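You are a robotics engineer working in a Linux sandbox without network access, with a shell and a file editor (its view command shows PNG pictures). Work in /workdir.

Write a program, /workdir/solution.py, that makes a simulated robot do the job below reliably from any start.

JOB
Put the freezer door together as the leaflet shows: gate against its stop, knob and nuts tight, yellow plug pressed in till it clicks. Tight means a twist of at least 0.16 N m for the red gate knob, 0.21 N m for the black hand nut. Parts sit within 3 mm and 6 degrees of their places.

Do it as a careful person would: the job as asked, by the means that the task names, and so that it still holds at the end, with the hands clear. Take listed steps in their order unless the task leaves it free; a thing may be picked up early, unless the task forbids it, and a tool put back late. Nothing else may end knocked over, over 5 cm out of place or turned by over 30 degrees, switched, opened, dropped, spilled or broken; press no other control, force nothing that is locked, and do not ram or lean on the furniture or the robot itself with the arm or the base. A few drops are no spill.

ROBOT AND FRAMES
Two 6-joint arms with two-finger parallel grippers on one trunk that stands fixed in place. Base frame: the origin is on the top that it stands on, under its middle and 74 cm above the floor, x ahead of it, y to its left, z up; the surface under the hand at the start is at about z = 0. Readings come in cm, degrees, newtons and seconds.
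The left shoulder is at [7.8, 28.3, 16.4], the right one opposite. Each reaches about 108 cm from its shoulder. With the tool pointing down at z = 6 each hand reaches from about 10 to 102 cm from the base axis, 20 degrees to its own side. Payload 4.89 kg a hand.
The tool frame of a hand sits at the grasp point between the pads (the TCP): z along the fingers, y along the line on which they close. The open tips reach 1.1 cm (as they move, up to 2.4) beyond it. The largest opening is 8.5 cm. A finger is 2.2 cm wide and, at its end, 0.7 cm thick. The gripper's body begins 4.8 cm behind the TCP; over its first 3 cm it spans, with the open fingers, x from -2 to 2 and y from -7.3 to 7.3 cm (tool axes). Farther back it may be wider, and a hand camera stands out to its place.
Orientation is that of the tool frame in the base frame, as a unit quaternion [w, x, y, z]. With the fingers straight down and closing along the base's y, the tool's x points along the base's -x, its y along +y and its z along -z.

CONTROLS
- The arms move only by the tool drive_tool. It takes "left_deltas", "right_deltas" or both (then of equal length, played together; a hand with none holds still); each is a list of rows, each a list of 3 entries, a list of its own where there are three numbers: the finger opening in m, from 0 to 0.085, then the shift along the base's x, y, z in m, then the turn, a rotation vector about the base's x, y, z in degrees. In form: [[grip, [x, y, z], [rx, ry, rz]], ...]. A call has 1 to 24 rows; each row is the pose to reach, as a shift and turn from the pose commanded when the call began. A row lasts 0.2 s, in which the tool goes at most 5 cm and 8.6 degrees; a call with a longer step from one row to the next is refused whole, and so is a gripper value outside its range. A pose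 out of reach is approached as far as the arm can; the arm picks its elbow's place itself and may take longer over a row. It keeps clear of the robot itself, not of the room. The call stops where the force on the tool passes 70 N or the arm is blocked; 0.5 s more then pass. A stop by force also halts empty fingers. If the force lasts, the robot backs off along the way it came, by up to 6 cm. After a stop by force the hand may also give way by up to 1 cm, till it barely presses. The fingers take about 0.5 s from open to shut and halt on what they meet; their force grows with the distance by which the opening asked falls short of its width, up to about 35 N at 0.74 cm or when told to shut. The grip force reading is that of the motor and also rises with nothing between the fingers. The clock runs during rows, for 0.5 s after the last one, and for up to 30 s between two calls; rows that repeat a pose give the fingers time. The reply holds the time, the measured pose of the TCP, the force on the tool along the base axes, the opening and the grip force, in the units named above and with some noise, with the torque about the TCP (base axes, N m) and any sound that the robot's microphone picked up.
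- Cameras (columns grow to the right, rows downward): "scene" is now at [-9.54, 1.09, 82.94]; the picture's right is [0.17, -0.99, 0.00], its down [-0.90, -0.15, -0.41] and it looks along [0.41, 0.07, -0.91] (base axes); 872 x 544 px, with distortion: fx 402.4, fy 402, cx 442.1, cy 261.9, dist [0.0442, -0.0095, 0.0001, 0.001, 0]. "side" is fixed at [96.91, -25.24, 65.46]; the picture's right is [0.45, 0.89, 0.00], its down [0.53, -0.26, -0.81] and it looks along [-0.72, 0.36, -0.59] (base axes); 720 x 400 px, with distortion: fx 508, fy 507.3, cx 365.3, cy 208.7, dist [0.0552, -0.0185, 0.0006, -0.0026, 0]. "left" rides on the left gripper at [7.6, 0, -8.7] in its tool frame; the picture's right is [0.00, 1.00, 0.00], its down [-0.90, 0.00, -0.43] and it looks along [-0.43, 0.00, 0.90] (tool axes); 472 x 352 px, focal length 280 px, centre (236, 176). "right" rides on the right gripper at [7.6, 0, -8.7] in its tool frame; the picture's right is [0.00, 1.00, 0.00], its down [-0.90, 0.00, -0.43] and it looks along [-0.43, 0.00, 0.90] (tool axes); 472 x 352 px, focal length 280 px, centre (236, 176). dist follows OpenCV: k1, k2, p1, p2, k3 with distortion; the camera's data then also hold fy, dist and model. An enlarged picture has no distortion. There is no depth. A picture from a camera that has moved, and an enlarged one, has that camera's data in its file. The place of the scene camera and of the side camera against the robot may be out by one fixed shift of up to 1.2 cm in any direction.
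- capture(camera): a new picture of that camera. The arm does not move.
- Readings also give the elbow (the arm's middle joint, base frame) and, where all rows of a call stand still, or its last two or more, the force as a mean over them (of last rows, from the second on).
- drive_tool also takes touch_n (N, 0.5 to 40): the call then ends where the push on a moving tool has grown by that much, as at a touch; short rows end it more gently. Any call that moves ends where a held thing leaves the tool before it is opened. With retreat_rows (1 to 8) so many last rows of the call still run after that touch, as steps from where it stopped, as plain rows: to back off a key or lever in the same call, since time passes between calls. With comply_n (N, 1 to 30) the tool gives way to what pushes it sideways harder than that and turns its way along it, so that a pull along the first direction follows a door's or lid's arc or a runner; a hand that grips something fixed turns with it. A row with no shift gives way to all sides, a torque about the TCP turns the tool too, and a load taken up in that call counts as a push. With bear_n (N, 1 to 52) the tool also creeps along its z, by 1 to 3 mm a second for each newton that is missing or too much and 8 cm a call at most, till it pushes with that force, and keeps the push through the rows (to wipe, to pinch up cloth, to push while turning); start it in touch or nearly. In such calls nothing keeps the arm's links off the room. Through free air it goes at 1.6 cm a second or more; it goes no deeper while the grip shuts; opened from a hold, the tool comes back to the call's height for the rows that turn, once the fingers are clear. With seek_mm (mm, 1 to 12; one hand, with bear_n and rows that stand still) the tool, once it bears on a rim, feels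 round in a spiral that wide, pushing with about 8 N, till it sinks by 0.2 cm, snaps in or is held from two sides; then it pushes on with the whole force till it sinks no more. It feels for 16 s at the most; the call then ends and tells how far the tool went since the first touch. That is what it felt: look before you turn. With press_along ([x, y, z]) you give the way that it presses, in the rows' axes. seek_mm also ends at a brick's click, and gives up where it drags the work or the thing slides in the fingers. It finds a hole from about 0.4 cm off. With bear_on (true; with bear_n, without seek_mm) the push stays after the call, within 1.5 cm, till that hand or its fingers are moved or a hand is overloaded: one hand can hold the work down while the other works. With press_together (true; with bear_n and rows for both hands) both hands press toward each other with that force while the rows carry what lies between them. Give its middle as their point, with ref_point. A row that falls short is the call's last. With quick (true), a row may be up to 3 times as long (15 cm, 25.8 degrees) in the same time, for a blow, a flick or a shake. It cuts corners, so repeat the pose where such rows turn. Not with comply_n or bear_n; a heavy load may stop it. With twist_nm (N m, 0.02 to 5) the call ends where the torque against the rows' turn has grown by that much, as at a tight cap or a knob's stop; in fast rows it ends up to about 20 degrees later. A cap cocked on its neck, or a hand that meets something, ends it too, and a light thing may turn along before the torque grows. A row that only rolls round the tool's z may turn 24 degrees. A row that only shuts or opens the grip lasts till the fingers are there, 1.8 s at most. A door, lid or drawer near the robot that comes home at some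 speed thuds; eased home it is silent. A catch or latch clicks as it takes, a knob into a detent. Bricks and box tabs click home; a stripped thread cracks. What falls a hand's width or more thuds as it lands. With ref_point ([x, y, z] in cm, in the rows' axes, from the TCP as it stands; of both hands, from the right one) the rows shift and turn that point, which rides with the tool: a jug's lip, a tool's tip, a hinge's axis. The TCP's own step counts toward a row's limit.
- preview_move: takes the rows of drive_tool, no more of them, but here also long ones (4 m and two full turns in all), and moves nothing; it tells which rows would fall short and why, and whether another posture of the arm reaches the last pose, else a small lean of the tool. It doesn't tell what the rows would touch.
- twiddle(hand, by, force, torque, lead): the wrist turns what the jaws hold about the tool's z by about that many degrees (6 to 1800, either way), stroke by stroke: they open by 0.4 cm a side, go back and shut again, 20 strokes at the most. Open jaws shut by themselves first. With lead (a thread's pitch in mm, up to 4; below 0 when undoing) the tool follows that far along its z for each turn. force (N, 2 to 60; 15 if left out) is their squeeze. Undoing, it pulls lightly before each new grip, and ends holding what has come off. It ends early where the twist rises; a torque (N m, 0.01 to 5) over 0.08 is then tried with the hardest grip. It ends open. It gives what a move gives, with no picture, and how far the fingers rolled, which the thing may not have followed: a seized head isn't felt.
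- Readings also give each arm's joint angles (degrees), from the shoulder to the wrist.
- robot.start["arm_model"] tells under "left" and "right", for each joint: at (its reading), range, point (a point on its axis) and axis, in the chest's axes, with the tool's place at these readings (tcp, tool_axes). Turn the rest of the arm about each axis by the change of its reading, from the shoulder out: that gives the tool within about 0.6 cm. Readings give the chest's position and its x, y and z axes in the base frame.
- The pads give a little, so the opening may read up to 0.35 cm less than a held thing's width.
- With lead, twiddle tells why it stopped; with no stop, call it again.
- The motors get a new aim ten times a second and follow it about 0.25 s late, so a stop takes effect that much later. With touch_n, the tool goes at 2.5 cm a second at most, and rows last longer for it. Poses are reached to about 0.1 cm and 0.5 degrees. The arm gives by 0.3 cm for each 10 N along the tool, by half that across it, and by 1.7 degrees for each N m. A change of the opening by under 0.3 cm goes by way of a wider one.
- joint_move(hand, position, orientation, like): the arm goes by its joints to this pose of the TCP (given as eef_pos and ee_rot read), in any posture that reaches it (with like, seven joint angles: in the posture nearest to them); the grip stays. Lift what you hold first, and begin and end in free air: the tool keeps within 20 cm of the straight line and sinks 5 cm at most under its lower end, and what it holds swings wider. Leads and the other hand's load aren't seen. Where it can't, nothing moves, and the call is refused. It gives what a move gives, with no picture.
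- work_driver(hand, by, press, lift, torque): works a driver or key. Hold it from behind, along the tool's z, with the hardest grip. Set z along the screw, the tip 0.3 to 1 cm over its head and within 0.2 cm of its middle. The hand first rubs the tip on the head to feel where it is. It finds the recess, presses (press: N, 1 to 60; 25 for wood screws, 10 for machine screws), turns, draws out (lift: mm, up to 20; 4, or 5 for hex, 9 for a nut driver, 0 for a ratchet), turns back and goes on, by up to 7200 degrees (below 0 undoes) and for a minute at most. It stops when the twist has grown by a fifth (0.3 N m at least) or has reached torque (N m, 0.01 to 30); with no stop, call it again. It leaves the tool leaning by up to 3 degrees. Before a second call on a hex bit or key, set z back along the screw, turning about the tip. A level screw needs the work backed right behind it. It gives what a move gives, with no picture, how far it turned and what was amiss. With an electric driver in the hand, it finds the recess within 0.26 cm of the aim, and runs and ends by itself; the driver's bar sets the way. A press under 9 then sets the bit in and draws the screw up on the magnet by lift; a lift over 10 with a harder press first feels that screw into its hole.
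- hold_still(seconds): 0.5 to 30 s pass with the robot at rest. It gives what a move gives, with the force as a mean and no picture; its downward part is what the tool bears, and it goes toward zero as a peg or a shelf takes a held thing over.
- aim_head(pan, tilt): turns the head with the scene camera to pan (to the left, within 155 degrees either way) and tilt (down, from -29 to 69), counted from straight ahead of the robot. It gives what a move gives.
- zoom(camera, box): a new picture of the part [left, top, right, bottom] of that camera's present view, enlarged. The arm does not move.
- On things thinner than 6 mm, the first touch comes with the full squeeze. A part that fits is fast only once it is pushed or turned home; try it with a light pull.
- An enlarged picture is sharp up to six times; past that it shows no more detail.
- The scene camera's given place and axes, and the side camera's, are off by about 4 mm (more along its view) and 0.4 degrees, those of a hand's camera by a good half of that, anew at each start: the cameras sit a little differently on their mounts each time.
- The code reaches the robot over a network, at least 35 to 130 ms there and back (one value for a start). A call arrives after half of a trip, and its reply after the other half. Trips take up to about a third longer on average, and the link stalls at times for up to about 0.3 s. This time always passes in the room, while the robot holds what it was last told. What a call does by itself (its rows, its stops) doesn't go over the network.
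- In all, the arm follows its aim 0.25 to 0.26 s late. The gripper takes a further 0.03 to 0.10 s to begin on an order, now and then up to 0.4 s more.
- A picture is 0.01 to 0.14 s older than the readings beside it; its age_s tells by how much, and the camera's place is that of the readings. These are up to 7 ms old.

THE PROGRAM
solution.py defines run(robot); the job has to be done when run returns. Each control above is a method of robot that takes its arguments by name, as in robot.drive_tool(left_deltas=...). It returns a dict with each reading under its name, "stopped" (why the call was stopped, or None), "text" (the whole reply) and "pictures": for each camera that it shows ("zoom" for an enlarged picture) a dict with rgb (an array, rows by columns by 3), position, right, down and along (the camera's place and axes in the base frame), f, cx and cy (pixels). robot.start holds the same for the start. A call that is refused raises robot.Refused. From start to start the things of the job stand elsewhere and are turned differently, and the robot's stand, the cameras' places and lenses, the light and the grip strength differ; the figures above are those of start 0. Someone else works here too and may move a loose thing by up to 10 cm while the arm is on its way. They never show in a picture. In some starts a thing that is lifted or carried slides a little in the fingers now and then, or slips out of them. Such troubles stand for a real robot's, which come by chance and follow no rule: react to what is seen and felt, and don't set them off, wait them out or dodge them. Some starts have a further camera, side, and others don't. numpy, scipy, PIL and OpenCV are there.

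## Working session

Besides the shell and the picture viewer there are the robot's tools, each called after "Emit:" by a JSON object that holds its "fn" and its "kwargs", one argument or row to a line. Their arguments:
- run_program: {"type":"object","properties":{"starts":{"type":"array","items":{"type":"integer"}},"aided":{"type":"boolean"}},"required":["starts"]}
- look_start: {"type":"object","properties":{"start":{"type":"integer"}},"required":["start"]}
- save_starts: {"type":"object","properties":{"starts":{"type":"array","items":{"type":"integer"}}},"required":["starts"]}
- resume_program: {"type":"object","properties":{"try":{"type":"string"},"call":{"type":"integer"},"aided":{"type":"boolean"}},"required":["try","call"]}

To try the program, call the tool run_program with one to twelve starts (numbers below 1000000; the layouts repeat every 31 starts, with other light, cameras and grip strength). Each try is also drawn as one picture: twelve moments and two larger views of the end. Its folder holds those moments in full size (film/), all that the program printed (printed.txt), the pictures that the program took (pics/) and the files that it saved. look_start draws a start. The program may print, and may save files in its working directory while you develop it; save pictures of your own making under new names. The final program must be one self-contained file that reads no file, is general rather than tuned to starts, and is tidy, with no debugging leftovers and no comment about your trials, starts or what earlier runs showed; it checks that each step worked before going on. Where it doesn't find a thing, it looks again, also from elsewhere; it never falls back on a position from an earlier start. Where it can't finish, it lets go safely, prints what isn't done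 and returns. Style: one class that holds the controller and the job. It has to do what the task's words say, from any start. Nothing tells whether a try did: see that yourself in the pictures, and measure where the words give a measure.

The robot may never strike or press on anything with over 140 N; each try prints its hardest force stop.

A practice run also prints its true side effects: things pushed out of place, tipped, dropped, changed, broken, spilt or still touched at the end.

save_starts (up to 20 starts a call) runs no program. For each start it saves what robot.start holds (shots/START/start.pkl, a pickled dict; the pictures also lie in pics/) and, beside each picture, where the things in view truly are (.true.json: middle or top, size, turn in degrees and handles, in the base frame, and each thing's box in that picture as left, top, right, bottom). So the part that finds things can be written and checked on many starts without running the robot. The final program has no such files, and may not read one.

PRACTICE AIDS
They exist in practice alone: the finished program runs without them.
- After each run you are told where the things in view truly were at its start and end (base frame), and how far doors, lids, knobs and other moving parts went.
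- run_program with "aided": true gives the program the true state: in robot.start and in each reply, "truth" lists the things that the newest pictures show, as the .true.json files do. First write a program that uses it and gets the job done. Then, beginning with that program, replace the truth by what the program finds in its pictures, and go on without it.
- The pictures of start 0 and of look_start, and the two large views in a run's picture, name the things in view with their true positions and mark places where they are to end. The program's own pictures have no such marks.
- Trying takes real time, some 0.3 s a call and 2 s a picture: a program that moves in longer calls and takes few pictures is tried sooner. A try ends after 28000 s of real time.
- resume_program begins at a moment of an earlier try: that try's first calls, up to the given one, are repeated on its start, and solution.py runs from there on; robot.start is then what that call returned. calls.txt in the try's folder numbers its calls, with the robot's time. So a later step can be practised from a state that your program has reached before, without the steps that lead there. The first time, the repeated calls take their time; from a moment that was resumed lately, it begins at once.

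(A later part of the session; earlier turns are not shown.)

```bash
cd /workdir && cat src/00_head* src/06_parts* src/35_find*
```

```text
"""Assembles the freezer door as its leaflet shows. Lengths are in cm, angles in degrees, poses are 4 x 4."""
from contextlib import suppress
from itertools import islice, product
from types import SimpleNamespace as Record

import cv2
import numpy as np
from numpy.lib.stride_tricks import sliding_window_view
from numpy.linalg import inv, norm
from scipy.ndimage import gaussian_filter, gaussian_filter1d
from scipy.spatial.transform import Rotation

HANDS = ("left", "right")
OTHER = {"left": "right", "right": "left"}
SIDE = {"left": 1.0, "right": -1.0}
UP = np.array([0.0, 0.0, 1.0])

# The arms: base axis, shoulder height, link lengths, and the wrist's offsets.
BASE_X, BASE_Y, SHOULDER_Z = 6.0, 42.0, 16.4
UPPER_ARM, FOREARM, WRIST_OUT, WRIST_ASIDE, TOOL_LENGTH = 42.5, 39.2, 10.0, 13.4, 24.2
TOOL_DOWN = np.diag([-1.0, 1.0, -1.0])
MAX_ROLL = 155.0

# How far to either side the robot's own stand reaches, the room to leave toward a wall at the bench's end and toward
# the leaflet, and the height above which the fingers travel.
OWN_ROOM, WALL_ROOM, LEAFLET_ROOM, FREE_HEIGHT = 52.0, 4.5, 1.5, 9.5

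# How far the fingers open to let go of a part, and how far the tool may lean away from its camera and toward it.
RELEASE = 0.8
LEAN_RANGE = (-50.0, 40.0)

# What a step raises when it goes wrong, or when a picture shows too little to work with.
SETBACKS = (RuntimeError, ValueError, cv2.error)

# A hand camera's nominal pose (right, down, along, place) in the tool frame.
HAND_CAMERA = np.array([[0.0, -0.9026, -0.4305, 7.6],
                        [1.0, 0.0, 0.0, 0.0],
                        [0.0, -0.4305, 0.9026, -8.7],
                        [0.0, 0.0, 0.0, 1.0]])

# The leaflet's board.
LEAFLET_HALF_WIDTH, LEAFLET_LENGTH, LEAFLET_SLOPE = 21.0, 30.0, 62.0


def changed(record, **fields):
    """A copy of a record in which these fields differ."""
    return Record(**{**vars(record), **fields})


# ---------------------------------------------------------------------- poses

def spin(vector):
    return Rotation.from_rotvec(vector, degrees=True).as_matrix()


def rotvec(matrix):
    return Rotation.from_matrix(matrix).as_rotvec(degrees=True)


def about_z(angle):
    return spin(np.multiply.outer(angle, UP))


def wrap(angle, period=360.0):
    return (angle + period / 2) % period - period / 2


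def unit(vector):
    return vector / np.maximum(norm(vector, axis=-1, keepdims=True), 1e-12)


def frame(position=(0.0, 0.0, 0.0), axes=np.eye(3)):
    """A pose, or a stack of poses, from positions and axes."""
    pose = np.zeros(np.broadcast_shapes(np.shape(position)[:-1], np.shape(axes)[:-2]) + (4, 4))
    pose[..., :3, :3], pose[..., :3, 3], pose[..., 3, 3] = axes, position, 1.0
    return pose


def place(pose, points):
    return points @ pose[:3, :3].T + pose[:3, 3]


def raised(pose, height):
    return frame(np.multiply.outer(height, UP)) @ pose


def distance(first, second):
    return norm((first - second)[:3, 3])


def angle_between(first, second):
    return norm(rotvec(first[:3, :3] @ second[:3, :3].T))


def yaw_of(pose):
    """The turn about the vertical, by the y axis, which stays level in a tool that leans."""
    return np.degrees(np.arctan2(-pose[0, 1], pose[1, 1]))


def tilt_of(pose):
    return np.degrees(np.arccos(np.clip(pose[2, 2], -1.0, 1.0)))


def lean_of(tool):
    """How far a tool leans about the line on which it closes."""
    return np.degrees(np.arctan2(-tool[2, 0], -tool[2, 2]))


def tool_axes(yaw, lean=0.0):
    """The tool pointing down, its camera looking toward yaw; lean swings the fingers that way too."""
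    return about_z(yaw) @ spin([0.0, -lean, 0.0]) @ TOOL_DOWN


def tip_reach(opening):
    """How far the fingertips reach beyond the TCP."""
    return 2.4 - 1.3 * (opening / 8.5) ** 2.5



# ---------------------------------------------------------------------- parts

def holds_at(spots, angles, width, tip):
    """Ways to grip an upright part: about which points, at which yaws, across what width, with the tips how high."""
    return [Record(spot=np.array(spot, float), yaw=yaw, across=about_z(yaw)[:, 1], width=width, opening=width + 1.4,
                   tip=tip) for spot, yaw in product(spots, angles)]


def by_ends(height):
    """Ways to grip a part that lies on its side by its two ends."""
    return [changed(hold, across=side * UP)
            for hold in holds_at([(0, 0, height / 2)], [0], height, 0.0) for side in (1.0, -1.0)]


def take(part, hold, lean=0.0):
    """The tool's pose for a hold on a part, and the part's pose in the tool's frame once the fingers have shut.

    The fingers close along a level line and turn the part to match. Gives None if they would have to turn it far.
    """
    spot, closing = place(part.pose, hold.spot), part.pose[:3, :3] @ hold.across
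    if abs(closing[2]) > 0.45:
        return None
    level, slant = unit(closing * [1.0, 1.0, 0.0]), np.radians(lean)
    pose = frame(spot, spin(np.degrees(np.cross(closing, level)))) @ frame(-spot) @ part.pose
    axes = tool_axes(np.degrees(np.arctan2(-level[0], level[1])), lean)
    corner = np.array([1.1 * np.sign(lean), 0.0, tip_reach(hold.width)])
    if tilt_of(pose) < 10.0:
        grasp = UP * (corner[2] + (1.1 * abs(np.sin(slant)) + hold.tip - hold.spot[2]) / np.cos(slant))
    else:
        inward = np.array([corner[0], 0.0, min(hold.spot[2] - hold.tip, 1.0)])
        depth = spot[2] - bottom_of(part.kind, part.pose) - 0.2
        grasp = corner - inward * np.clip(depth / -(axes @ inward)[2], 0.2, 1.0)
    tool = frame(spot - axes @ grasp, axes)
    return Record(kind=part.kind, hold=hold, lean=lean, tool=tool, grip=inv(tool) @ pose, skew=abs(closing[2]))


def points_of(things):
    return np.vstack([place(thing.pose, SHAPES[thing.kind].cloud) for thing in things])


def bottom_of(kind, pose):
    return place(pose, SHAPES[kind].cloud)[:, 2].min()


def middle_of(part):
    return place(part.pose, SHAPES[part.kind].middle)


def righted(way):
    """A held part's pose on the bench at the origin, as nearly upright as the grip allows."""
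    lean = way.lean if way.hold.across[2] else lean_of(inv(way.grip))
    part = Record(kind=way.kind, pose=frame(axes=tool_axes(way.hold.yaw, np.clip(lean, *LEAN_RANGE))) @ way.grip)
    return frame(-np.r_[middle_of(part)[:2], bottom_of(part.kind, part.pose)]) @ part.pose


def upright(kind, pose):
    """The part as it stands on the bench when it has been let go in this pose."""
    axes = about_z(yaw_of(pose))
    return Record(kind=kind, on_mat=True,
                  pose=frame((place(pose, SHAPES[kind].middle) - axes @ SHAPES[kind].middle) * [1.0, 1.0, 0.0], axes))


# The doubt about a pose, as three shifts and three turns: of a thing that stands level, of one between the fingers
# (along the tool's axes), and of a hand's camera on its mount.
LEVEL = (2.0, 2.0, 0.0, 0.0, 0.0, 8.0)
SLIDING = (0.02, 0.0, 0.3, 0.0, 0.0, 0.0)
MOUNT_DOUBT = (0.4, 0.4, 0.4, 0.5, 0.5, 0.5)

# The leans of the tool with which a part is tried when an upright hand won't do, and the order of searching.
LEANS = (0.0, 20.0, -20.0, 30.0, 40.0, -35.0, -45.0, -50.0, -55.0)
SEARCH_ORDER = ("seal", "plug", "knob", "nut", "neck", "gate", "bar", "chute", "spring")

# The parts that are the same upside down, and those that can be checked on the finished door.
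REVERSIBLE = ("seal", "spring")
IN_SIGHT = ("knob", "nut", "chute", "plug")

AROUND = np.arange(0.0, 360.0, 30.0)

# tilts: how far a part may have tipped over on the bench; period: the turn after which it looks the same (0 if round);
# turns: those that it may be seated with; holds: the grips that seat it; shifts: grips good only for moving it.
PARTS = {
    "plate": Record(colour="plain", period=360.0),
    "seal": Record(colour="red", tilts=(0, 90), period=0.0, turns=AROUND,
                   holds=[hold for yaw in AROUND
                          for hold in holds_at([about_z(yaw) @ [0, 2.22, 1.4]], [yaw, yaw + 180], 0.9, 0.92)],
                   shifts=holds_at([(0, 0, 1.0)], AROUND, 5.26, 0.4)),
    "gate": Record(colour="plain", tilts=(0,), period=360.0, turns=[0.0],
                   holds=holds_at([(0, KNOB_Y, 1.8)], [90, 270], 3.2, 0.85),
                   shifts=(holds_at([(0, KNOB_Y, 1.8)], [0, 180], 2.2, 0.85)
                           + holds_at([(0, -2.5, 0.4)], [90, 270], 5.8, 0.15))),
    "knob": Record(colour="red", tilts=(0, 90, 180), period=0.0, turns=AROUND,
                   holds=holds_at([(0, 0, 1.45)], AROUND, 2.9, 0.45), shifts=by_ends(2.9)),
    "bar": Record(colour="plain", tilts=(0,), period=180.0, turns=[0.0, 180.0],
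                  holds=holds_at([(0, 0, 0.9)], [0, 180], 2.2, 0.6),
                  shifts=holds_at([(-3.5, 0, 0.8), (3.5, 0, 0.8)], [0, 180], 2.2, 0.25)),
    "spring": Record(colour="plain", tilts=(0, 90), period=0.0, turns=AROUND,
                     holds=holds_at([(0, 0, 1.2)], AROUND, 1.44, 0.45), shifts=by_ends(1.95)),
    "nut": Record(colour="plain", tilts=(0, 37, 90, 180), period=60.0, turns=AROUND,
                  holds=holds_at([(0, 0, 1.2)], AROUND, 3.15, 0.45), shifts=by_ends(1.78)),
    "chute": Record(colour="plain", tilts=(0, 90, -90), period=360.0, turns=[0.0],
                    holds=holds_at([(0, -0.75, 3.6)], [0, 180], 0.3, 2.2),
                    shifts=holds_at([(0, -0.3, 3.2)], [90, 270], 4.8, 1.9) + by_ends(4.97)),
    "neck": Record(colour="plain", tilts=(0, 90, 180), period=0.0, turns=AROUND,
                   holds=holds_at([(0, 0, 3.0)], AROUND, 4.26, 1.6), shifts=by_ends(4.83)),
    "plug": Record(colour="yellow", tilts=(0, 134), period=0.0, turns=AROUND,
                   holds=holds_at([(0, 0, 2.0)], AROUND, 1.78, 1.3), shifts=holds_at([(0, 0, 0.9)], AROUND, 4.8, 0.2)),
}


def fitting(name, kind, seat, entry, release, short=0.0, twist=0.0, stacked=False):
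    """A step of the leaflet.

    seat is where the part's bottom ends in the plate's frame, entry its height at the first touch, and release that at
    which the grip ends. short is how far from its stop it goes in, twist what it must be tightened to in N m, and
    stacked tells that it goes onto the part before it, which is loose.
    """
    return Record(name=name, kind=kind, seat=frame(seat), entry=entry, release=release, short=short, twist=twist,
                  stacked=stacked)


STEPS = [fitting("seal", "seal", (0, PORT_Y, 1.0), 1.7, 1.0),
         fitting("gate", "gate", (0, GATE_Y, 2.6), 3.13, 2.6, short=0.3),
         fitting("knob", "knob", (0, GATE_Y + KNOB_Y, 5.2), 6.2, 5.82, twist=0.16, stacked=True),
         fitting("bar", "bar", (0, PORT_Y, 3.24), 8.0, 4.3),
         fitting("first spring", "spring", (STUD_X, PORT_Y, 4.43), 8.0, 4.43),
         fitting("second spring", "spring", (-STUD_X, PORT_Y, 4.43), 8.0, 4.43),
         fitting("first nut", "nut", (STUD_X, PORT_Y, 6.4), 8.0, 7.17, twist=0.21),
         fitting("second nut", "nut", (-STUD_X, PORT_Y, 6.4), 8.0, 7.17, twist=0.21),
         fitting("chute", "chute", (0, PIN_Y, 1.7), 3.1, 1.7),
         fitting("neck", "neck", (0, FILLER_Y, 1.05), 1.7, 1.05),
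         fitting("plug", "plug", (0, FILLER_Y, 5.21), 5.88, 5.21, stacked=True)]


    # ------------------------------------------------------------------ finding things

    def missing(self, kind):
        """How many parts of a kind are not accounted for."""
        known = self.loose + self.fitted + ([] if self.load is None else [self.load])
        return sum(step.kind == kind for step in STEPS) - sum(part.kind == kind for part in known)

    def bench_view(self, picture, sought=None):
        """The picture without the leaflet and without all else that is known, but for one part."""
        picture = without(picture, [Record(kind="leaflet", pose=self.leaflet)], 1.5)
        return without(picture, self.others(sought), 0.3)

    def bench_corners(self):
        return np.array([-7.0, self.ends[0] + 1.0]), np.array([60.0, self.ends[1] - 1.0])

    def tilts(self, kind):
        """The ways in which a part may lie on the bench."""
        return PARTS[kind].tilts if self.upset else (0.0,)

    def note(self, guesses, least):
        """Takes the best of these guesses for parts that are missing. One that has come to nothing counts for less."""
        def repeats(guess, parts):
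            return sum(part.kind == guess.kind and norm(middle_of(guess) - middle_of(part)) < 1.3 for part in parts)

        def worth(guess):
            return guess.score - 0.15 * repeats(guess, self.mistaken)

        for guess in sorted(guesses, key=worth, reverse=True):
            if worth(guess) > least and self.missing(guess.kind) and not repeats(guess, self.door() + self.loose):
                self.trace("noted", guess)
                self.loose.insert(0, guess)

    def forget(self, part):
        self.loose = [other for other in self.loose if other is not part]

    def collect(self, picture, kinds, least=0.45):
        """Notes the missing parts of these kinds that a picture shows on the bench."""
        for kind in kinds:
            if self.missing(kind):
                self.note(candidates(self.bench_view(picture), kind, *self.bench_corners(), self.tilts(kind)), least)

    def search_plate(self, step):
        """Looks for a step's part close by the plate, and gives guesses at how it may lie on it."""
        views = self.look_round(self.near_hand())
        for view in views:
            self.collect(view, [step.kind], 0.55)
        if not self.missing(step.kind):
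            return []
        showing = [part for part in self.door()[1:] if part.kind != "seal"]
        views = [without_edges(view, showing) for view in views]
        return on_plate(views, step.kind, self.plate, step.seat, points_of(self.door()))

    def near_hand(self):
        return HANDS[int(self.plate[1, 3] < 0.0)]

    def search(self, kinds, step=None):
        """Looks for missing parts from the head, then on the plate if a step's part has gone astray, then all round."""
        scene = self.overview()
        self.collect(scene, kinds)
        strays = self.search_plate(step) if self.upset and self.missing(step.kind) else []
        self.note(strays, 0.5)
        pictures = self.sweep()
        while any(map(self.missing, kinds)) and (picture := next(pictures, None)) is not None:
            self.collect(picture, kinds)
        self.note(strays, 0.35)
        self.collect(scene, kinds, 0.2)

    def find_plate(self, scene):
        """Finds the plate in the scene picture, or else with the head turned. Gives the picture and the pose."""
        pan, tilt = self.state["head pan, tilt"]
        for turn in (0.0, 20.0, -20.0):
            if turn:
                self.call("aim_head", pan=pan + turn, tilt=tilt)
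                scene = self.scene_picture()
            view = without(scene, [Record(kind="leaflet", pose=self.leaflet)], 1.5)
            plates = candidates(view, "plate", *self.bench_corners())
            if plates and plates[0].score > 0.2:
                return scene, plates[0].pose
        raise RuntimeError("the plate is not in sight")

    def survey(self):
        """Finds the leaflet, the bench's ends, the plate and the parts."""
        scene = self.overview()
        self.ends = bench_ends(scene)
        self.leaflet = find_leaflet([self.first, scene])
        scene, seen = self.find_plate(scene)
        self.plate = seen
        for hand in HANDS:
            self.calibrate(hand)
        self.scene_shift = frame((self.plate - seen)[:3, 3])
        scene.pose = self.scene_shift @ scene.pose
        self.collect(scene, SEARCH_ORDER)
        if any(map(self.missing, SEARCH_ORDER)):
            self.search(SEARCH_ORDER)

    # ------------------------------------------------------------------ measuring

    def calibrate(self, hand):
        """Measures the plate, and with it how the hand's camera sits."""
        views = self.look_round(hand)
        turns = turned_about(self.plate, "plate", about_z(np.arange(-6.0, 7.0, 2.0)))
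        guess = match(views[1:2], "plate", turns, 3.0, 50)
        measured = fit(views, "plate", guess.pose, LEVEL, (0.9, 0.5, 0.25, 0.12, 0.07), MOUNT_DOUBT)
        self.trace("calib", measured)
        if measured.agree < 0.65:
            raise RuntimeError("the plate doesn't look as it should")
        self.plate, self.mounts[hand] = measured.pose, self.mounts[hand] @ measured.mount

    def look_at(self, hand, part):
        """Measures a loose part from above, or finds it nearby if it has been moved. Tells whether it was seen."""
        middle = middle_of(part)
        for radius, reach in ((SHAPES[part.kind].radius + 4.0, 9.0), (30.0, 18.0)):
            picture = self.bench_view(self.hand_picture(hand, middle, radius), part)
            guesses = candidates(picture, part.kind, middle[:2] - reach, middle[:2] + reach, self.tilts(part.kind))
            for guess in guesses[:1]:
                measured = fit([picture], part.kind, guess.pose, LEVEL, (0.15, 0.07))
                self.trace("look", guess, measured)
                if guess.score > 0.38 and measured.agree > 0.55:
                    part.pose = like(measured.pose, part.kind, part.pose)
                    return True
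        return False

    def measure_plate(self, picture):
        """Brings the plate's pose up to date from a hand's picture."""
        picture = without(picture, self.door()[1:], 0.2)
        measured = fit([picture], "plate", self.plate, LEVEL)
        self.trace("plate", measured)
        if measured.agree < 0.55:
            turns = turned_about(self.plate, "plate", about_z(np.arange(-30.0, 31.0, 3.0)))
            measured = fit([picture], "plate", match([picture], "plate", turns, 11.0, 40).pose, LEVEL)
            self.trace("plate", measured)
        if measured.agree < 0.55:
            raise RuntimeError("the plate is not where it was")
        self.plate = measured.pose

    def measure_load(self, picture):
        """Brings up to date how the part lies in the fingers, along which it can slide."""
        picture = changed(picture, pose=self.mounts[self.load.hand])
        starts = frame(np.outer([0.0, 0.3, -0.3, 0.6, -0.6, 0.9], UP)) @ self.load.grip
        fits = [fit([picture], self.load.kind, start, SLIDING, (0.2, 0.1, 0.06)) for start in starts]
        slid = max(fits, key=lambda option: option.agree - 0.1 * distance(option.pose, self.load.grip))
        self.trace("load", slid)
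        if distance(slid.pose, self.load.grip) > 0.15:
            self.load.grip = slid.pose

    def measure_seated(self, step, views):
        """How a part lies against its seat, or None if it isn't there. One view tells only where it stands."""
        seat, loose = self.plate @ step.seat, float(len(views) > 1)
        turns = seat @ frame(axes=about_z(np.arange(0.0, 60.0, 12.0 if step.kind == "nut" else 60.0)))
        rough = match(views, step.kind, turns, 0.7, int(max(SHAPES[step.kind].radius / 0.09, 16)), 0.5 * loose)
        freedom = (0.3, 0.3, 0.3 * loose, 4.0 * loose, 4.0 * loose, 3.0)
        measured = fit(views, step.kind, rough.pose, freedom, (0.15, 0.1, 0.07))
        self.trace("seated", step, changed(measured, score=rough.score), len(views))
        found = rough.score > 0.36 and measured.agree > 0.35
        return inv(seat) @ like(measured.pose, step.kind, seat) if found else None
```

```bash
cd /workdir && cat src/40_handle* src/50_finish* src/60_job* src/90_run*
```

```text
    # ------------------------------------------------------------------ picking and placing

    def held(self):
        """The part in the hand."""
        return Record(kind=self.load.kind, pose=self.pose(self.load.hand) @ self.load.grip)

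    def fetch(self, step):
        """Takes the step's part in a grip that can seat it."""
        for _ in range(10):
            if self.missing(step.kind):
                self.search([step.kind], step)
            part = next((part for part in self.loose if part.kind == step.kind), None)
            if part is None:
                self.mistaken = []
                raise RuntimeError(f"the {step.kind} is not in sight")
            way = self.plan(step, part)
            if way is None:
                self.balked = []
                self.doubt(part)
                continue
            self.travel(way.hand, self.above(way.tool), [way.tool], way.hold.opening)
            if part.on_mat and not self.look_at(way.hand, part):
                self.doubt(part)
            elif self.aim(way, part):
                self.pick(way, part)
                if way.direct:
                    return
                self.set_down(step)
        raise RuntimeError(f"the {step.kind} could not be picked up")

    def doubt(self, part):
        """Drops what was taken for a part, so that the next search looks elsewhere."""
        self.trace("doubt", part.kind, part.pose[:3, 3])
        self.forget(part)
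        self.mistaken.append(part)

    def aim(self, way, part):
        """Sets a way of gripping to where the part now lies. Tells whether the hand can go down on it from here."""
        fresh, here = take(part, way.hold, way.lean), self.pose(way.hand)
        if fresh is None or distance(self.above(fresh.tool), here) > 2.5 or angle_between(fresh.tool, here) > 12.0:
            return False
        points = self.obstacles(but=part)
        room = min(hand_gap(way.tool, way.hold.opening, points) - 0.1, 0.0)
        same_grip = angle_between(fresh.grip, way.grip) <= 12.0
        way.tool, way.grip = fresh.tool, fresh.grip
        postures = postures_of(way.hand, np.array([way.tool, self.above(way.tool)]))
        return (same_grip and hand_gap(way.tool, way.hold.opening, points) > room
                and self.clearance(way.hand, postures, self.present(OTHER[way.hand])).min() > -0.3)

    def take_hold(self, way, part):
        """Goes down on a part and shuts the fingers. Tells whether they have met it."""
        hand, tool = way.hand, way.tool
        cloud = place(part.pose, SHAPES[part.kind].cloud)
        over = raised(tool, cloud[:, 2].max() - cloud[:, 2].min() + 0.7)
        self.move(hand, self.above(tool))
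        if not self.in_reach(hand, tool[None]):
            self.balk(hand, tool, f"the {hand} hand can't get down to the {part.kind}")
        self.home_in(hand, over)
        if self.move(hand, tool, stride=0.4, hold=1, touch_n=5.0):
            if part.on_mat or distance(self.pose(hand), tool) > 0.7:
                self.upset = True
                return False
            self.shift(hand, 0.1 * UP)
        self.grip(hand, 0.0)
        slack = 0.3 if part.on_mat and tilt_of(part.pose) < 10.0 else 0.55
        return abs(self.width(hand) - way.hold.width) < min(slack, 0.5 * way.hold.width)

    def pick(self, way, part):
        """Grips a part, measures how it lies in the fingers, and lifts it."""
        hand = way.hand
        if not self.take_hold(way, part):
            if not part.on_mat:
                self.doubt(part)
            self.balk(hand, way.tool, f"the fingers did not close on the {part.kind}")
        way.grip = frame((inv(self.pose(hand)) @ way.tool)[:3, 3] * [1.0, 0.0, 1.0]) @ way.grip
        way.width, way.tries, self.load = self.width(hand), 0, way
        self.forget(part)
        picture = self.hand_picture(hand)
        gripped = fit([picture], part.kind, self.held().pose, (0.15, 0.15, 0, 0, 0, 0), (0.3, 0.15, 0.07))
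        self.trace("gripped", gripped)
        way.grip = inv(self.pose(hand)) @ gripped.pose
        if not part.on_mat and self.shift(hand, 1.5 * UP, stride=0.3, touch_n=10.0):
            self.stay(hand)
            self.doubt(part)
            self.load = None
            raise RuntimeError(f"what was taken for the {part.kind} does not come up")
        if self.move(hand, self.above(way.tool), stride=2.5):
            raise RuntimeError(f"the {part.kind} did not come up")

    def let_go(self, hand):
        """Opens the fingers just enough, and goes straight up."""
        if self.carries(hand):
            self.load = None
        start = self.pose(hand)
        self.grip(hand, max(self.width(hand) + RELEASE, self.opening[hand]))
        self.shift(hand, 2.0 * UP, stride=0.7)
        self.move(hand, self.above(start), hold=1)

    def set_down(self, step=None):
        """Stands the held part on the bench, if possible where it can be taken again for this step."""
        load = self.load
        pose = None if step is None else self.stopover(step, load)
        pose = next(self.stopovers(load), None) if pose is None else pose
        if pose is None:
            self.balked = []
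            raise RuntimeError(f"there is no room to set the {load.kind} down")
        tool = pose @ inv(load.grip)
        self.travel(load.hand, self.above(tool), [tool])
        if not self.in_reach(load.hand, tool[None]):
            self.balk(load.hand, tool, f"the {load.hand} hand can't get down to the bench")
        self.move(load.hand, raised(tool, 2.0))
        self.move(load.hand, raised(tool, -1.0), stride=0.2, touch_n=3.0)
        self.stay(load.hand)
        self.loose.insert(0, upright(load.kind, pose))
        self.let_go(load.hand)

    # ------------------------------------------------------------------ seating

    def line_up(self, step):
        """Brings the part over its seat. Gives the tool's pose for seating it, from a fresh look at both."""
        hand = self.load.hand
        for _ in range(3):
            tool = self.seating(step, self.load, -0.9)
            if tool is None:
                self.load.tries = 2
                raise RuntimeError(f"the {step.kind} can't be seated in this grip")
            seat = inv(self.plate) @ tool @ self.load.grip
            self.travel(hand, self.above(tool), [tool])
            picture = self.hand_picture(hand)
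            self.measure_load(picture)
            if place(self.load.grip, SHAPES[step.kind].cloud)[:, 2].min() > tip_reach(self.load.width) - 0.3:
                self.load.tries = 2
                raise RuntimeError(f"the {step.kind} is about to slip out")
            picture = without(picture, [self.held()], 0.3)
            self.measure_plate(picture)
            aim = self.plate @ frame(self.play(step, picture)) @ seat @ inv(self.load.grip)
            if distance(aim, tool) < 1.5 and angle_between(aim, tool) < 4.0:
                if not self.in_reach(hand, aim[None]):
                    self.balk(hand, aim, f"the {hand} hand can't get down to the {step.kind}'s seat")
                return aim
        raise RuntimeError(f"the {step.kind} could not be lined up")

    def play(self, step, picture):
        """How far from its seat a part is to go down: short of the gate's stop, or onto a loose part as that stands."""
        if not step.stacked:
            return np.array([0.0, step.short, 0.0])
        base = STEPS[len(self.fitted) - 1]
        offset = self.measure_seated(base, [picture])
        if not within(offset, 0.6):
            if not within(self.measure_seated(base, self.look_round(self.load.hand)), 0.6):
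                self.fitted.pop()
                self.upset = True
            raise RuntimeError(f"the {base.kind} is not where it was put")
        return (base.seat @ offset @ inv(base.seat) @ step.seat - step.seat)[:3, 3] * [1.0, 1.0, 0.0]

    def touch(self, step, tool):
        """Lowers the part from just over its seat's rim till it bears. Gives its height then."""
        self.home_in(self.load.hand, raised(tool, step.entry - step.release + 0.8), stride=0.5, touch_n=6.0)
        self.move(self.load.hand, raised(tool, -0.7), stride=0.1 if step.stacked else 0.2, touch_n=3.5)
        self.trace("touched", step)
        return self.held().pose[2, 3]

    def peck(self, step, tool):
        """Finds a hole by light touches, where feeling round would drag or tip what the part goes onto."""
        hand = self.load.hand
        rim = step.entry
        if step.kind == "knob":
            rim = self.touch(step, frame(0.5 * tool[:3, 1]) @ tool)
            self.shift(hand, 0.8 * UP, stride=0.4)
        spots = np.array(list(product(np.linspace(-0.4, 0.4, 41), np.linspace(-0.4, 0.4, 41), [0.0])))
        belief = np.exp(-norm(spots, axis=1) / 0.09)
        for _ in range(20):
            likeliest = gaussian_filter(belief.reshape(41, 41), 2.5).argmax()
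            if self.touch(step, frame(spots[likeliest]) @ tool) < rim - 0.22:
                return True
            tried = (self.pose(hand) - tool)[:3, 3] * [1.0, 1.0, 0.0]
            belief *= 1.0 - 0.85 * np.exp(-(norm(spots - tried, axis=1) / 0.09) ** 2)
            self.shift(hand, 0.8 * UP, stride=0.4)
        return False

    def feel(self, step, tool):
        """Lowers the part, and feels round for the hole if it stands on a rim."""
        hand = self.load.hand
        if self.touch(step, tool) < step.release + 0.17:
            return True
        reply = self.stay(hand, 3, bear_n=7.0, seek_mm=4.0)
        self.trace("sought", step, reply)
        height = self.held().pose[2, 3]
        self.shift(hand, max(step.release - 0.7 - height, 0.0) * UP)
        return height < step.release + (0.7 * (step.entry - step.release) if "it sank" in reply["text"] else 0.17)

    def seat(self, step):
        """Puts the held part into its seat, and keeps hold of it."""
        self.heard = ""
        tool = self.line_up(step)
        self.load.tries += 1
        self.move(self.load.hand, self.above(tool))
        if not (self.peck if step.stacked else self.feel)(step, tool):
            raise RuntimeError(f"the {step.kind} does not go in")
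        self.stay(self.load.hand)

    def take_again(self, step):
        """Grips a part that has been left in its seat. Gives the hand."""
        part = Record(kind=step.kind, on_mat=False, pose=self.plate @ raised(step.seat, step.release - step.seat[2, 3]))
        way = next(self.grasps(part, PARTS[step.kind].holds, least=-0.9), None)
        if way is None:
            self.balked = []
            raise RuntimeError(f"there is no way to take hold of the {step.kind}")
        self.travel(way.hand, self.above(way.tool), [way.tool], way.hold.opening)
        if not self.take_hold(way, part):
            self.entered, self.upset = False, True
            raise RuntimeError(f"the {step.kind} is no longer in its seat")
        return way.hand

    # ------------------------------------------------------------------ pushing, screwing and pressing home

    def push_gate(self, hand):
        """Slides the gate, held by its block or by its knob, against the stop."""
        for force in (5.0, 8.0):
            if not self.shift(hand, -1.0 * self.plate[:3, 1], stride=0.1, touch_n=force):
                raise RuntimeError("the gate did not meet its stop")
            self.trace("pushed", hand)
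            if (inv(self.plate) @ self.pose(hand))[1, 3] < GATE_Y + KNOB_Y + 0.15:
                return

    def twist(self, hand):
        return self.state[hand + "_moment"][2]

    def roll(self, hand, angle, sink=0.0, **options):
        """Sets the fingers, then sinks a little and rolls the tool, clockwise from above, which tightens."""
        here, steps = self.pose(hand), np.linspace(0.0, angle, int(abs(angle) / 23.0) + 2)
        return self.follow(hand, np.array([here, *(raised(here, -sink) @ frame(axes=about_z(steps)))]), **options)

    def roll_range(self, hand, tool):
        """The rolls between which the hand can turn about this pose, after the other arm has made way."""
        posture, rolls = postures_of(hand, tool[None])[0], np.arange(-150.0, 151.0, 10.0)
        postures = posture + np.outer(rolls - posture[3], [0, 0, 0, 1, 0, 0])
        rests = self.making_way(hand, postures[self.clearance(hand, postures) > 0.0])
        if len(rests) and np.abs(rests[0] - self.present(OTHER[hand])).max() > 0.1:
            self.drive(OTHER[hand], rests[:4])
        clear = self.clearance(hand, postures, self.present(OTHER[hand])) > 0.0
        stretch = np.cumsum(~clear)
        rolls = rolls[clear & (stretch == stretch[np.argmin(np.abs(rolls - posture[3]) + 999.0 * ~clear)])]
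        if len(rolls) < 5:
            raise RuntimeError("there is no room to turn the hand")
        return rolls.min(), rolls.max()

    def screw(self, step, hand):
        """Runs a knob or nut down its thread, stroke by stroke with a light grip, and tightens it."""
        hold = PARTS[step.kind].holds[0]
        self.load = None
        self.grip(hand, hold.width + 0.9)
        position = take(Record(kind=step.kind, pose=self.plate @ step.seat), hold).tool[:3, 3] + 0.1 * UP
        low, high = self.roll_range(hand, frame(position, tool_axes(yaw_of(self.pose(hand)))))
        turned = 0.0
        while turned < 10 * 360.0:
            self.opening[hand] = hold.width + 0.9
            self.roll(hand, self.present(hand)[3] - high)
            self.move(hand, frame(position, tool_axes(yaw_of(self.pose(hand)))), hold=1)
            self.opening[hand] = hold.width - 0.45
            stopped = self.roll(hand, high - low, 0.1, twist_nm=0.12)
            turned += high - self.present(hand)[3]
            self.trace("stroke", turned)
            twist = self.tighten(step, hand, hold, low) if stopped else 0.0
            if twist > step.twist + 0.04:
                print(f"The {step.name} is tightened to {twist:.2f} N m.")
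                return
        raise RuntimeError(f"the {step.kind} does not take the thread")

    def tighten(self, step, hand, hold, low):
        """Turns on by small steps with the hardest grip. Gives the highest twist that was read twice running."""
        self.opening[hand] = hold.width + 0.9
        self.roll(hand, min(self.present(hand)[3] - low - 80.0, 0.0))
        idle = np.mean([self.stay(hand, 3)[hand + "_moment"][2] for _ in range(2)])
        self.grip(hand, 0.0)
        twists = [0.0]
        while len(twists) < 40 and min(twists[-2:]) < step.twist + 0.09:
            self.roll(hand, 2.0 if twists[-1] < step.twist + 0.09 else 0.5, hold=2)
            twists.append(self.twist(hand) - idle)
        self.trace("twists", twists)
        return np.minimum(twists[1:], twists[:-1]).max()

    def press_plug(self, hand):
        """Presses on the plug till it clicks, unless it has done so on going in."""
        for force in (15.0, 30.0):
            if "snap" not in self.heard:
                self.stay(hand, 6, bear_n=force)
        if "snap" not in self.heard:
            raise RuntimeError("the plug did not click")
        print("The plug has clicked home.")

    # ------------------------------------------------------------------ the job

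    def inspect(self, step, hand):
        """Checks by a picture, or in doubt by several, that a part sits in its place."""
        picture = self.hand_picture(hand)
        self.measure_plate(without(picture, [Record(kind=step.kind, pose=self.plate @ step.seat)], 0.2))
        self.trace("inspect", step, picture)
        slides = step.kind in ("gate", "knob")
        short = 0.2 if slides and not self.repeated else 0.35
        offset = self.measure_seated(step, [picture])
        if within(offset, 0.26) and offset[1, 3] < 0.75 * short:
            return
        offset = self.measure_seated(step, self.look_round(hand))
        if not (within(offset, 0.35) and offset[1, 3] < short):
            self.entered = bool(step.twist) or "snap" in self.heard or (slides and within(offset, 0.8))
            self.upset = self.repeated = True
            raise RuntimeError(f"the {step.name} does not sit in its place")

    def assemble(self, step):
        """Does one step, from wherever an earlier try at it has left off."""
        if self.entered:
            hand = self.take_again(step)
        else:
            if self.load is not None and (self.load.kind != step.kind or not self.load.direct or self.load.tries >= 2):
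                self.set_down(next(other for other in STEPS if other.kind == self.load.kind))
            if self.load is None:
                self.fetch(step)
            hand = self.load.hand
            self.seat(step)
            self.entered = True
        if step.kind == "knob":
            self.push_gate(hand)
        if step.twist:
            self.screw(step, hand)
        if step.kind in ("gate", "knob"):
            self.push_gate(hand)
        if step.kind == "plug":
            self.press_plug(hand)
        self.let_go(hand)
        self.inspect(step, hand)
        self.fitted.append(Record(kind=step.kind, pose=step.seat))
        self.entered, self.repeated, self.mistaken, self.balked = False, False, [], []

    def review(self):
        """Looks the finished door over, and pushes the gate home once more if it has shifted."""
        views = self.look_round(self.near_hand())
        knob = next(step for step in STEPS if step.kind == "knob")
        offset = self.measure_seated(knob, views)
        if offset is not None and offset[1, 3] > 0.17:
            hand = self.take_again(knob)
            self.push_gate(hand)
            self.let_go(hand)
            views = self.look_round(hand)
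        self.unsure = [step.name for step in STEPS
                       if step.kind in IN_SIGHT and not within(self.measure_seated(step, views), 0.35)]

    def recover(self):
        """Brings the hands up after a setback. A part that has entered its seat is left there."""
        for hand in HANDS:
            with suppress(*SETBACKS):
                self.stay(hand, 3)
            with suppress(*SETBACKS):
                if self.pose(hand)[2, 3] < FREE_HEIGHT + 5.0:
                    if self.entered or not self.carries(hand):
                        self.let_go(hand)
                    else:
                        self.move(hand, self.above(self.pose(hand)), stride=1.5)
        for hand in 2 * HANDS if len(self.balked) > 1 else ():
            with suppress(*SETBACKS):
                self.park(hand)

    def persist(self, action, tries):
        """Repeats an action till it works, and raises its last setback if it never does."""
        for left in reversed(range(tries)):
            try:
                return action()
            except SETBACKS as setback:
                self.trace("TROUBLE", setback)
                print(f"Setback: {setback}.")
                self.recover()
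                if not left:
                    raise

    def stand_down(self):
        """Puts down what is still held, and takes the arms out of the way."""
        with suppress(*SETBACKS):
            self.persist(lambda: self.load and self.set_down(), 4)
        for hand in 2 * HANDS:
            with suppress(*SETBACKS):
                if self.carries(hand):
                    self.shift(hand, -self.pose(hand)[2, 3] * UP, stride=0.4, touch_n=3.0)
                    self.let_go(hand)
                self.park(hand)

    def work(self):
        """Does the whole job, and tells how it has ended."""
        try:
            self.first = self.first_picture()
            self.leaflet = find_leaflet([self.first])
            self.persist(self.survey, 3)
            for _ in range(len(STEPS) + 4):
                if len(self.fitted) < len(STEPS):
                    self.persist(lambda: self.assemble(STEPS[len(self.fitted)]), 10)
            self.persist(self.review, 3)
        except SETBACKS as setback:
            print(f"Stopped: {setback}.")
        self.stand_down()
        if len(self.fitted) < len(STEPS):
            print("Not done:", ", ".join(step.name for step in STEPS[len(self.fitted):]))
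        elif self.unsure:
            print("Not seen in place at the end:", ", ".join(self.unsure))
        else:
            print("The door is assembled.")


def run(robot):
    DoorAssembler(robot).work()
```

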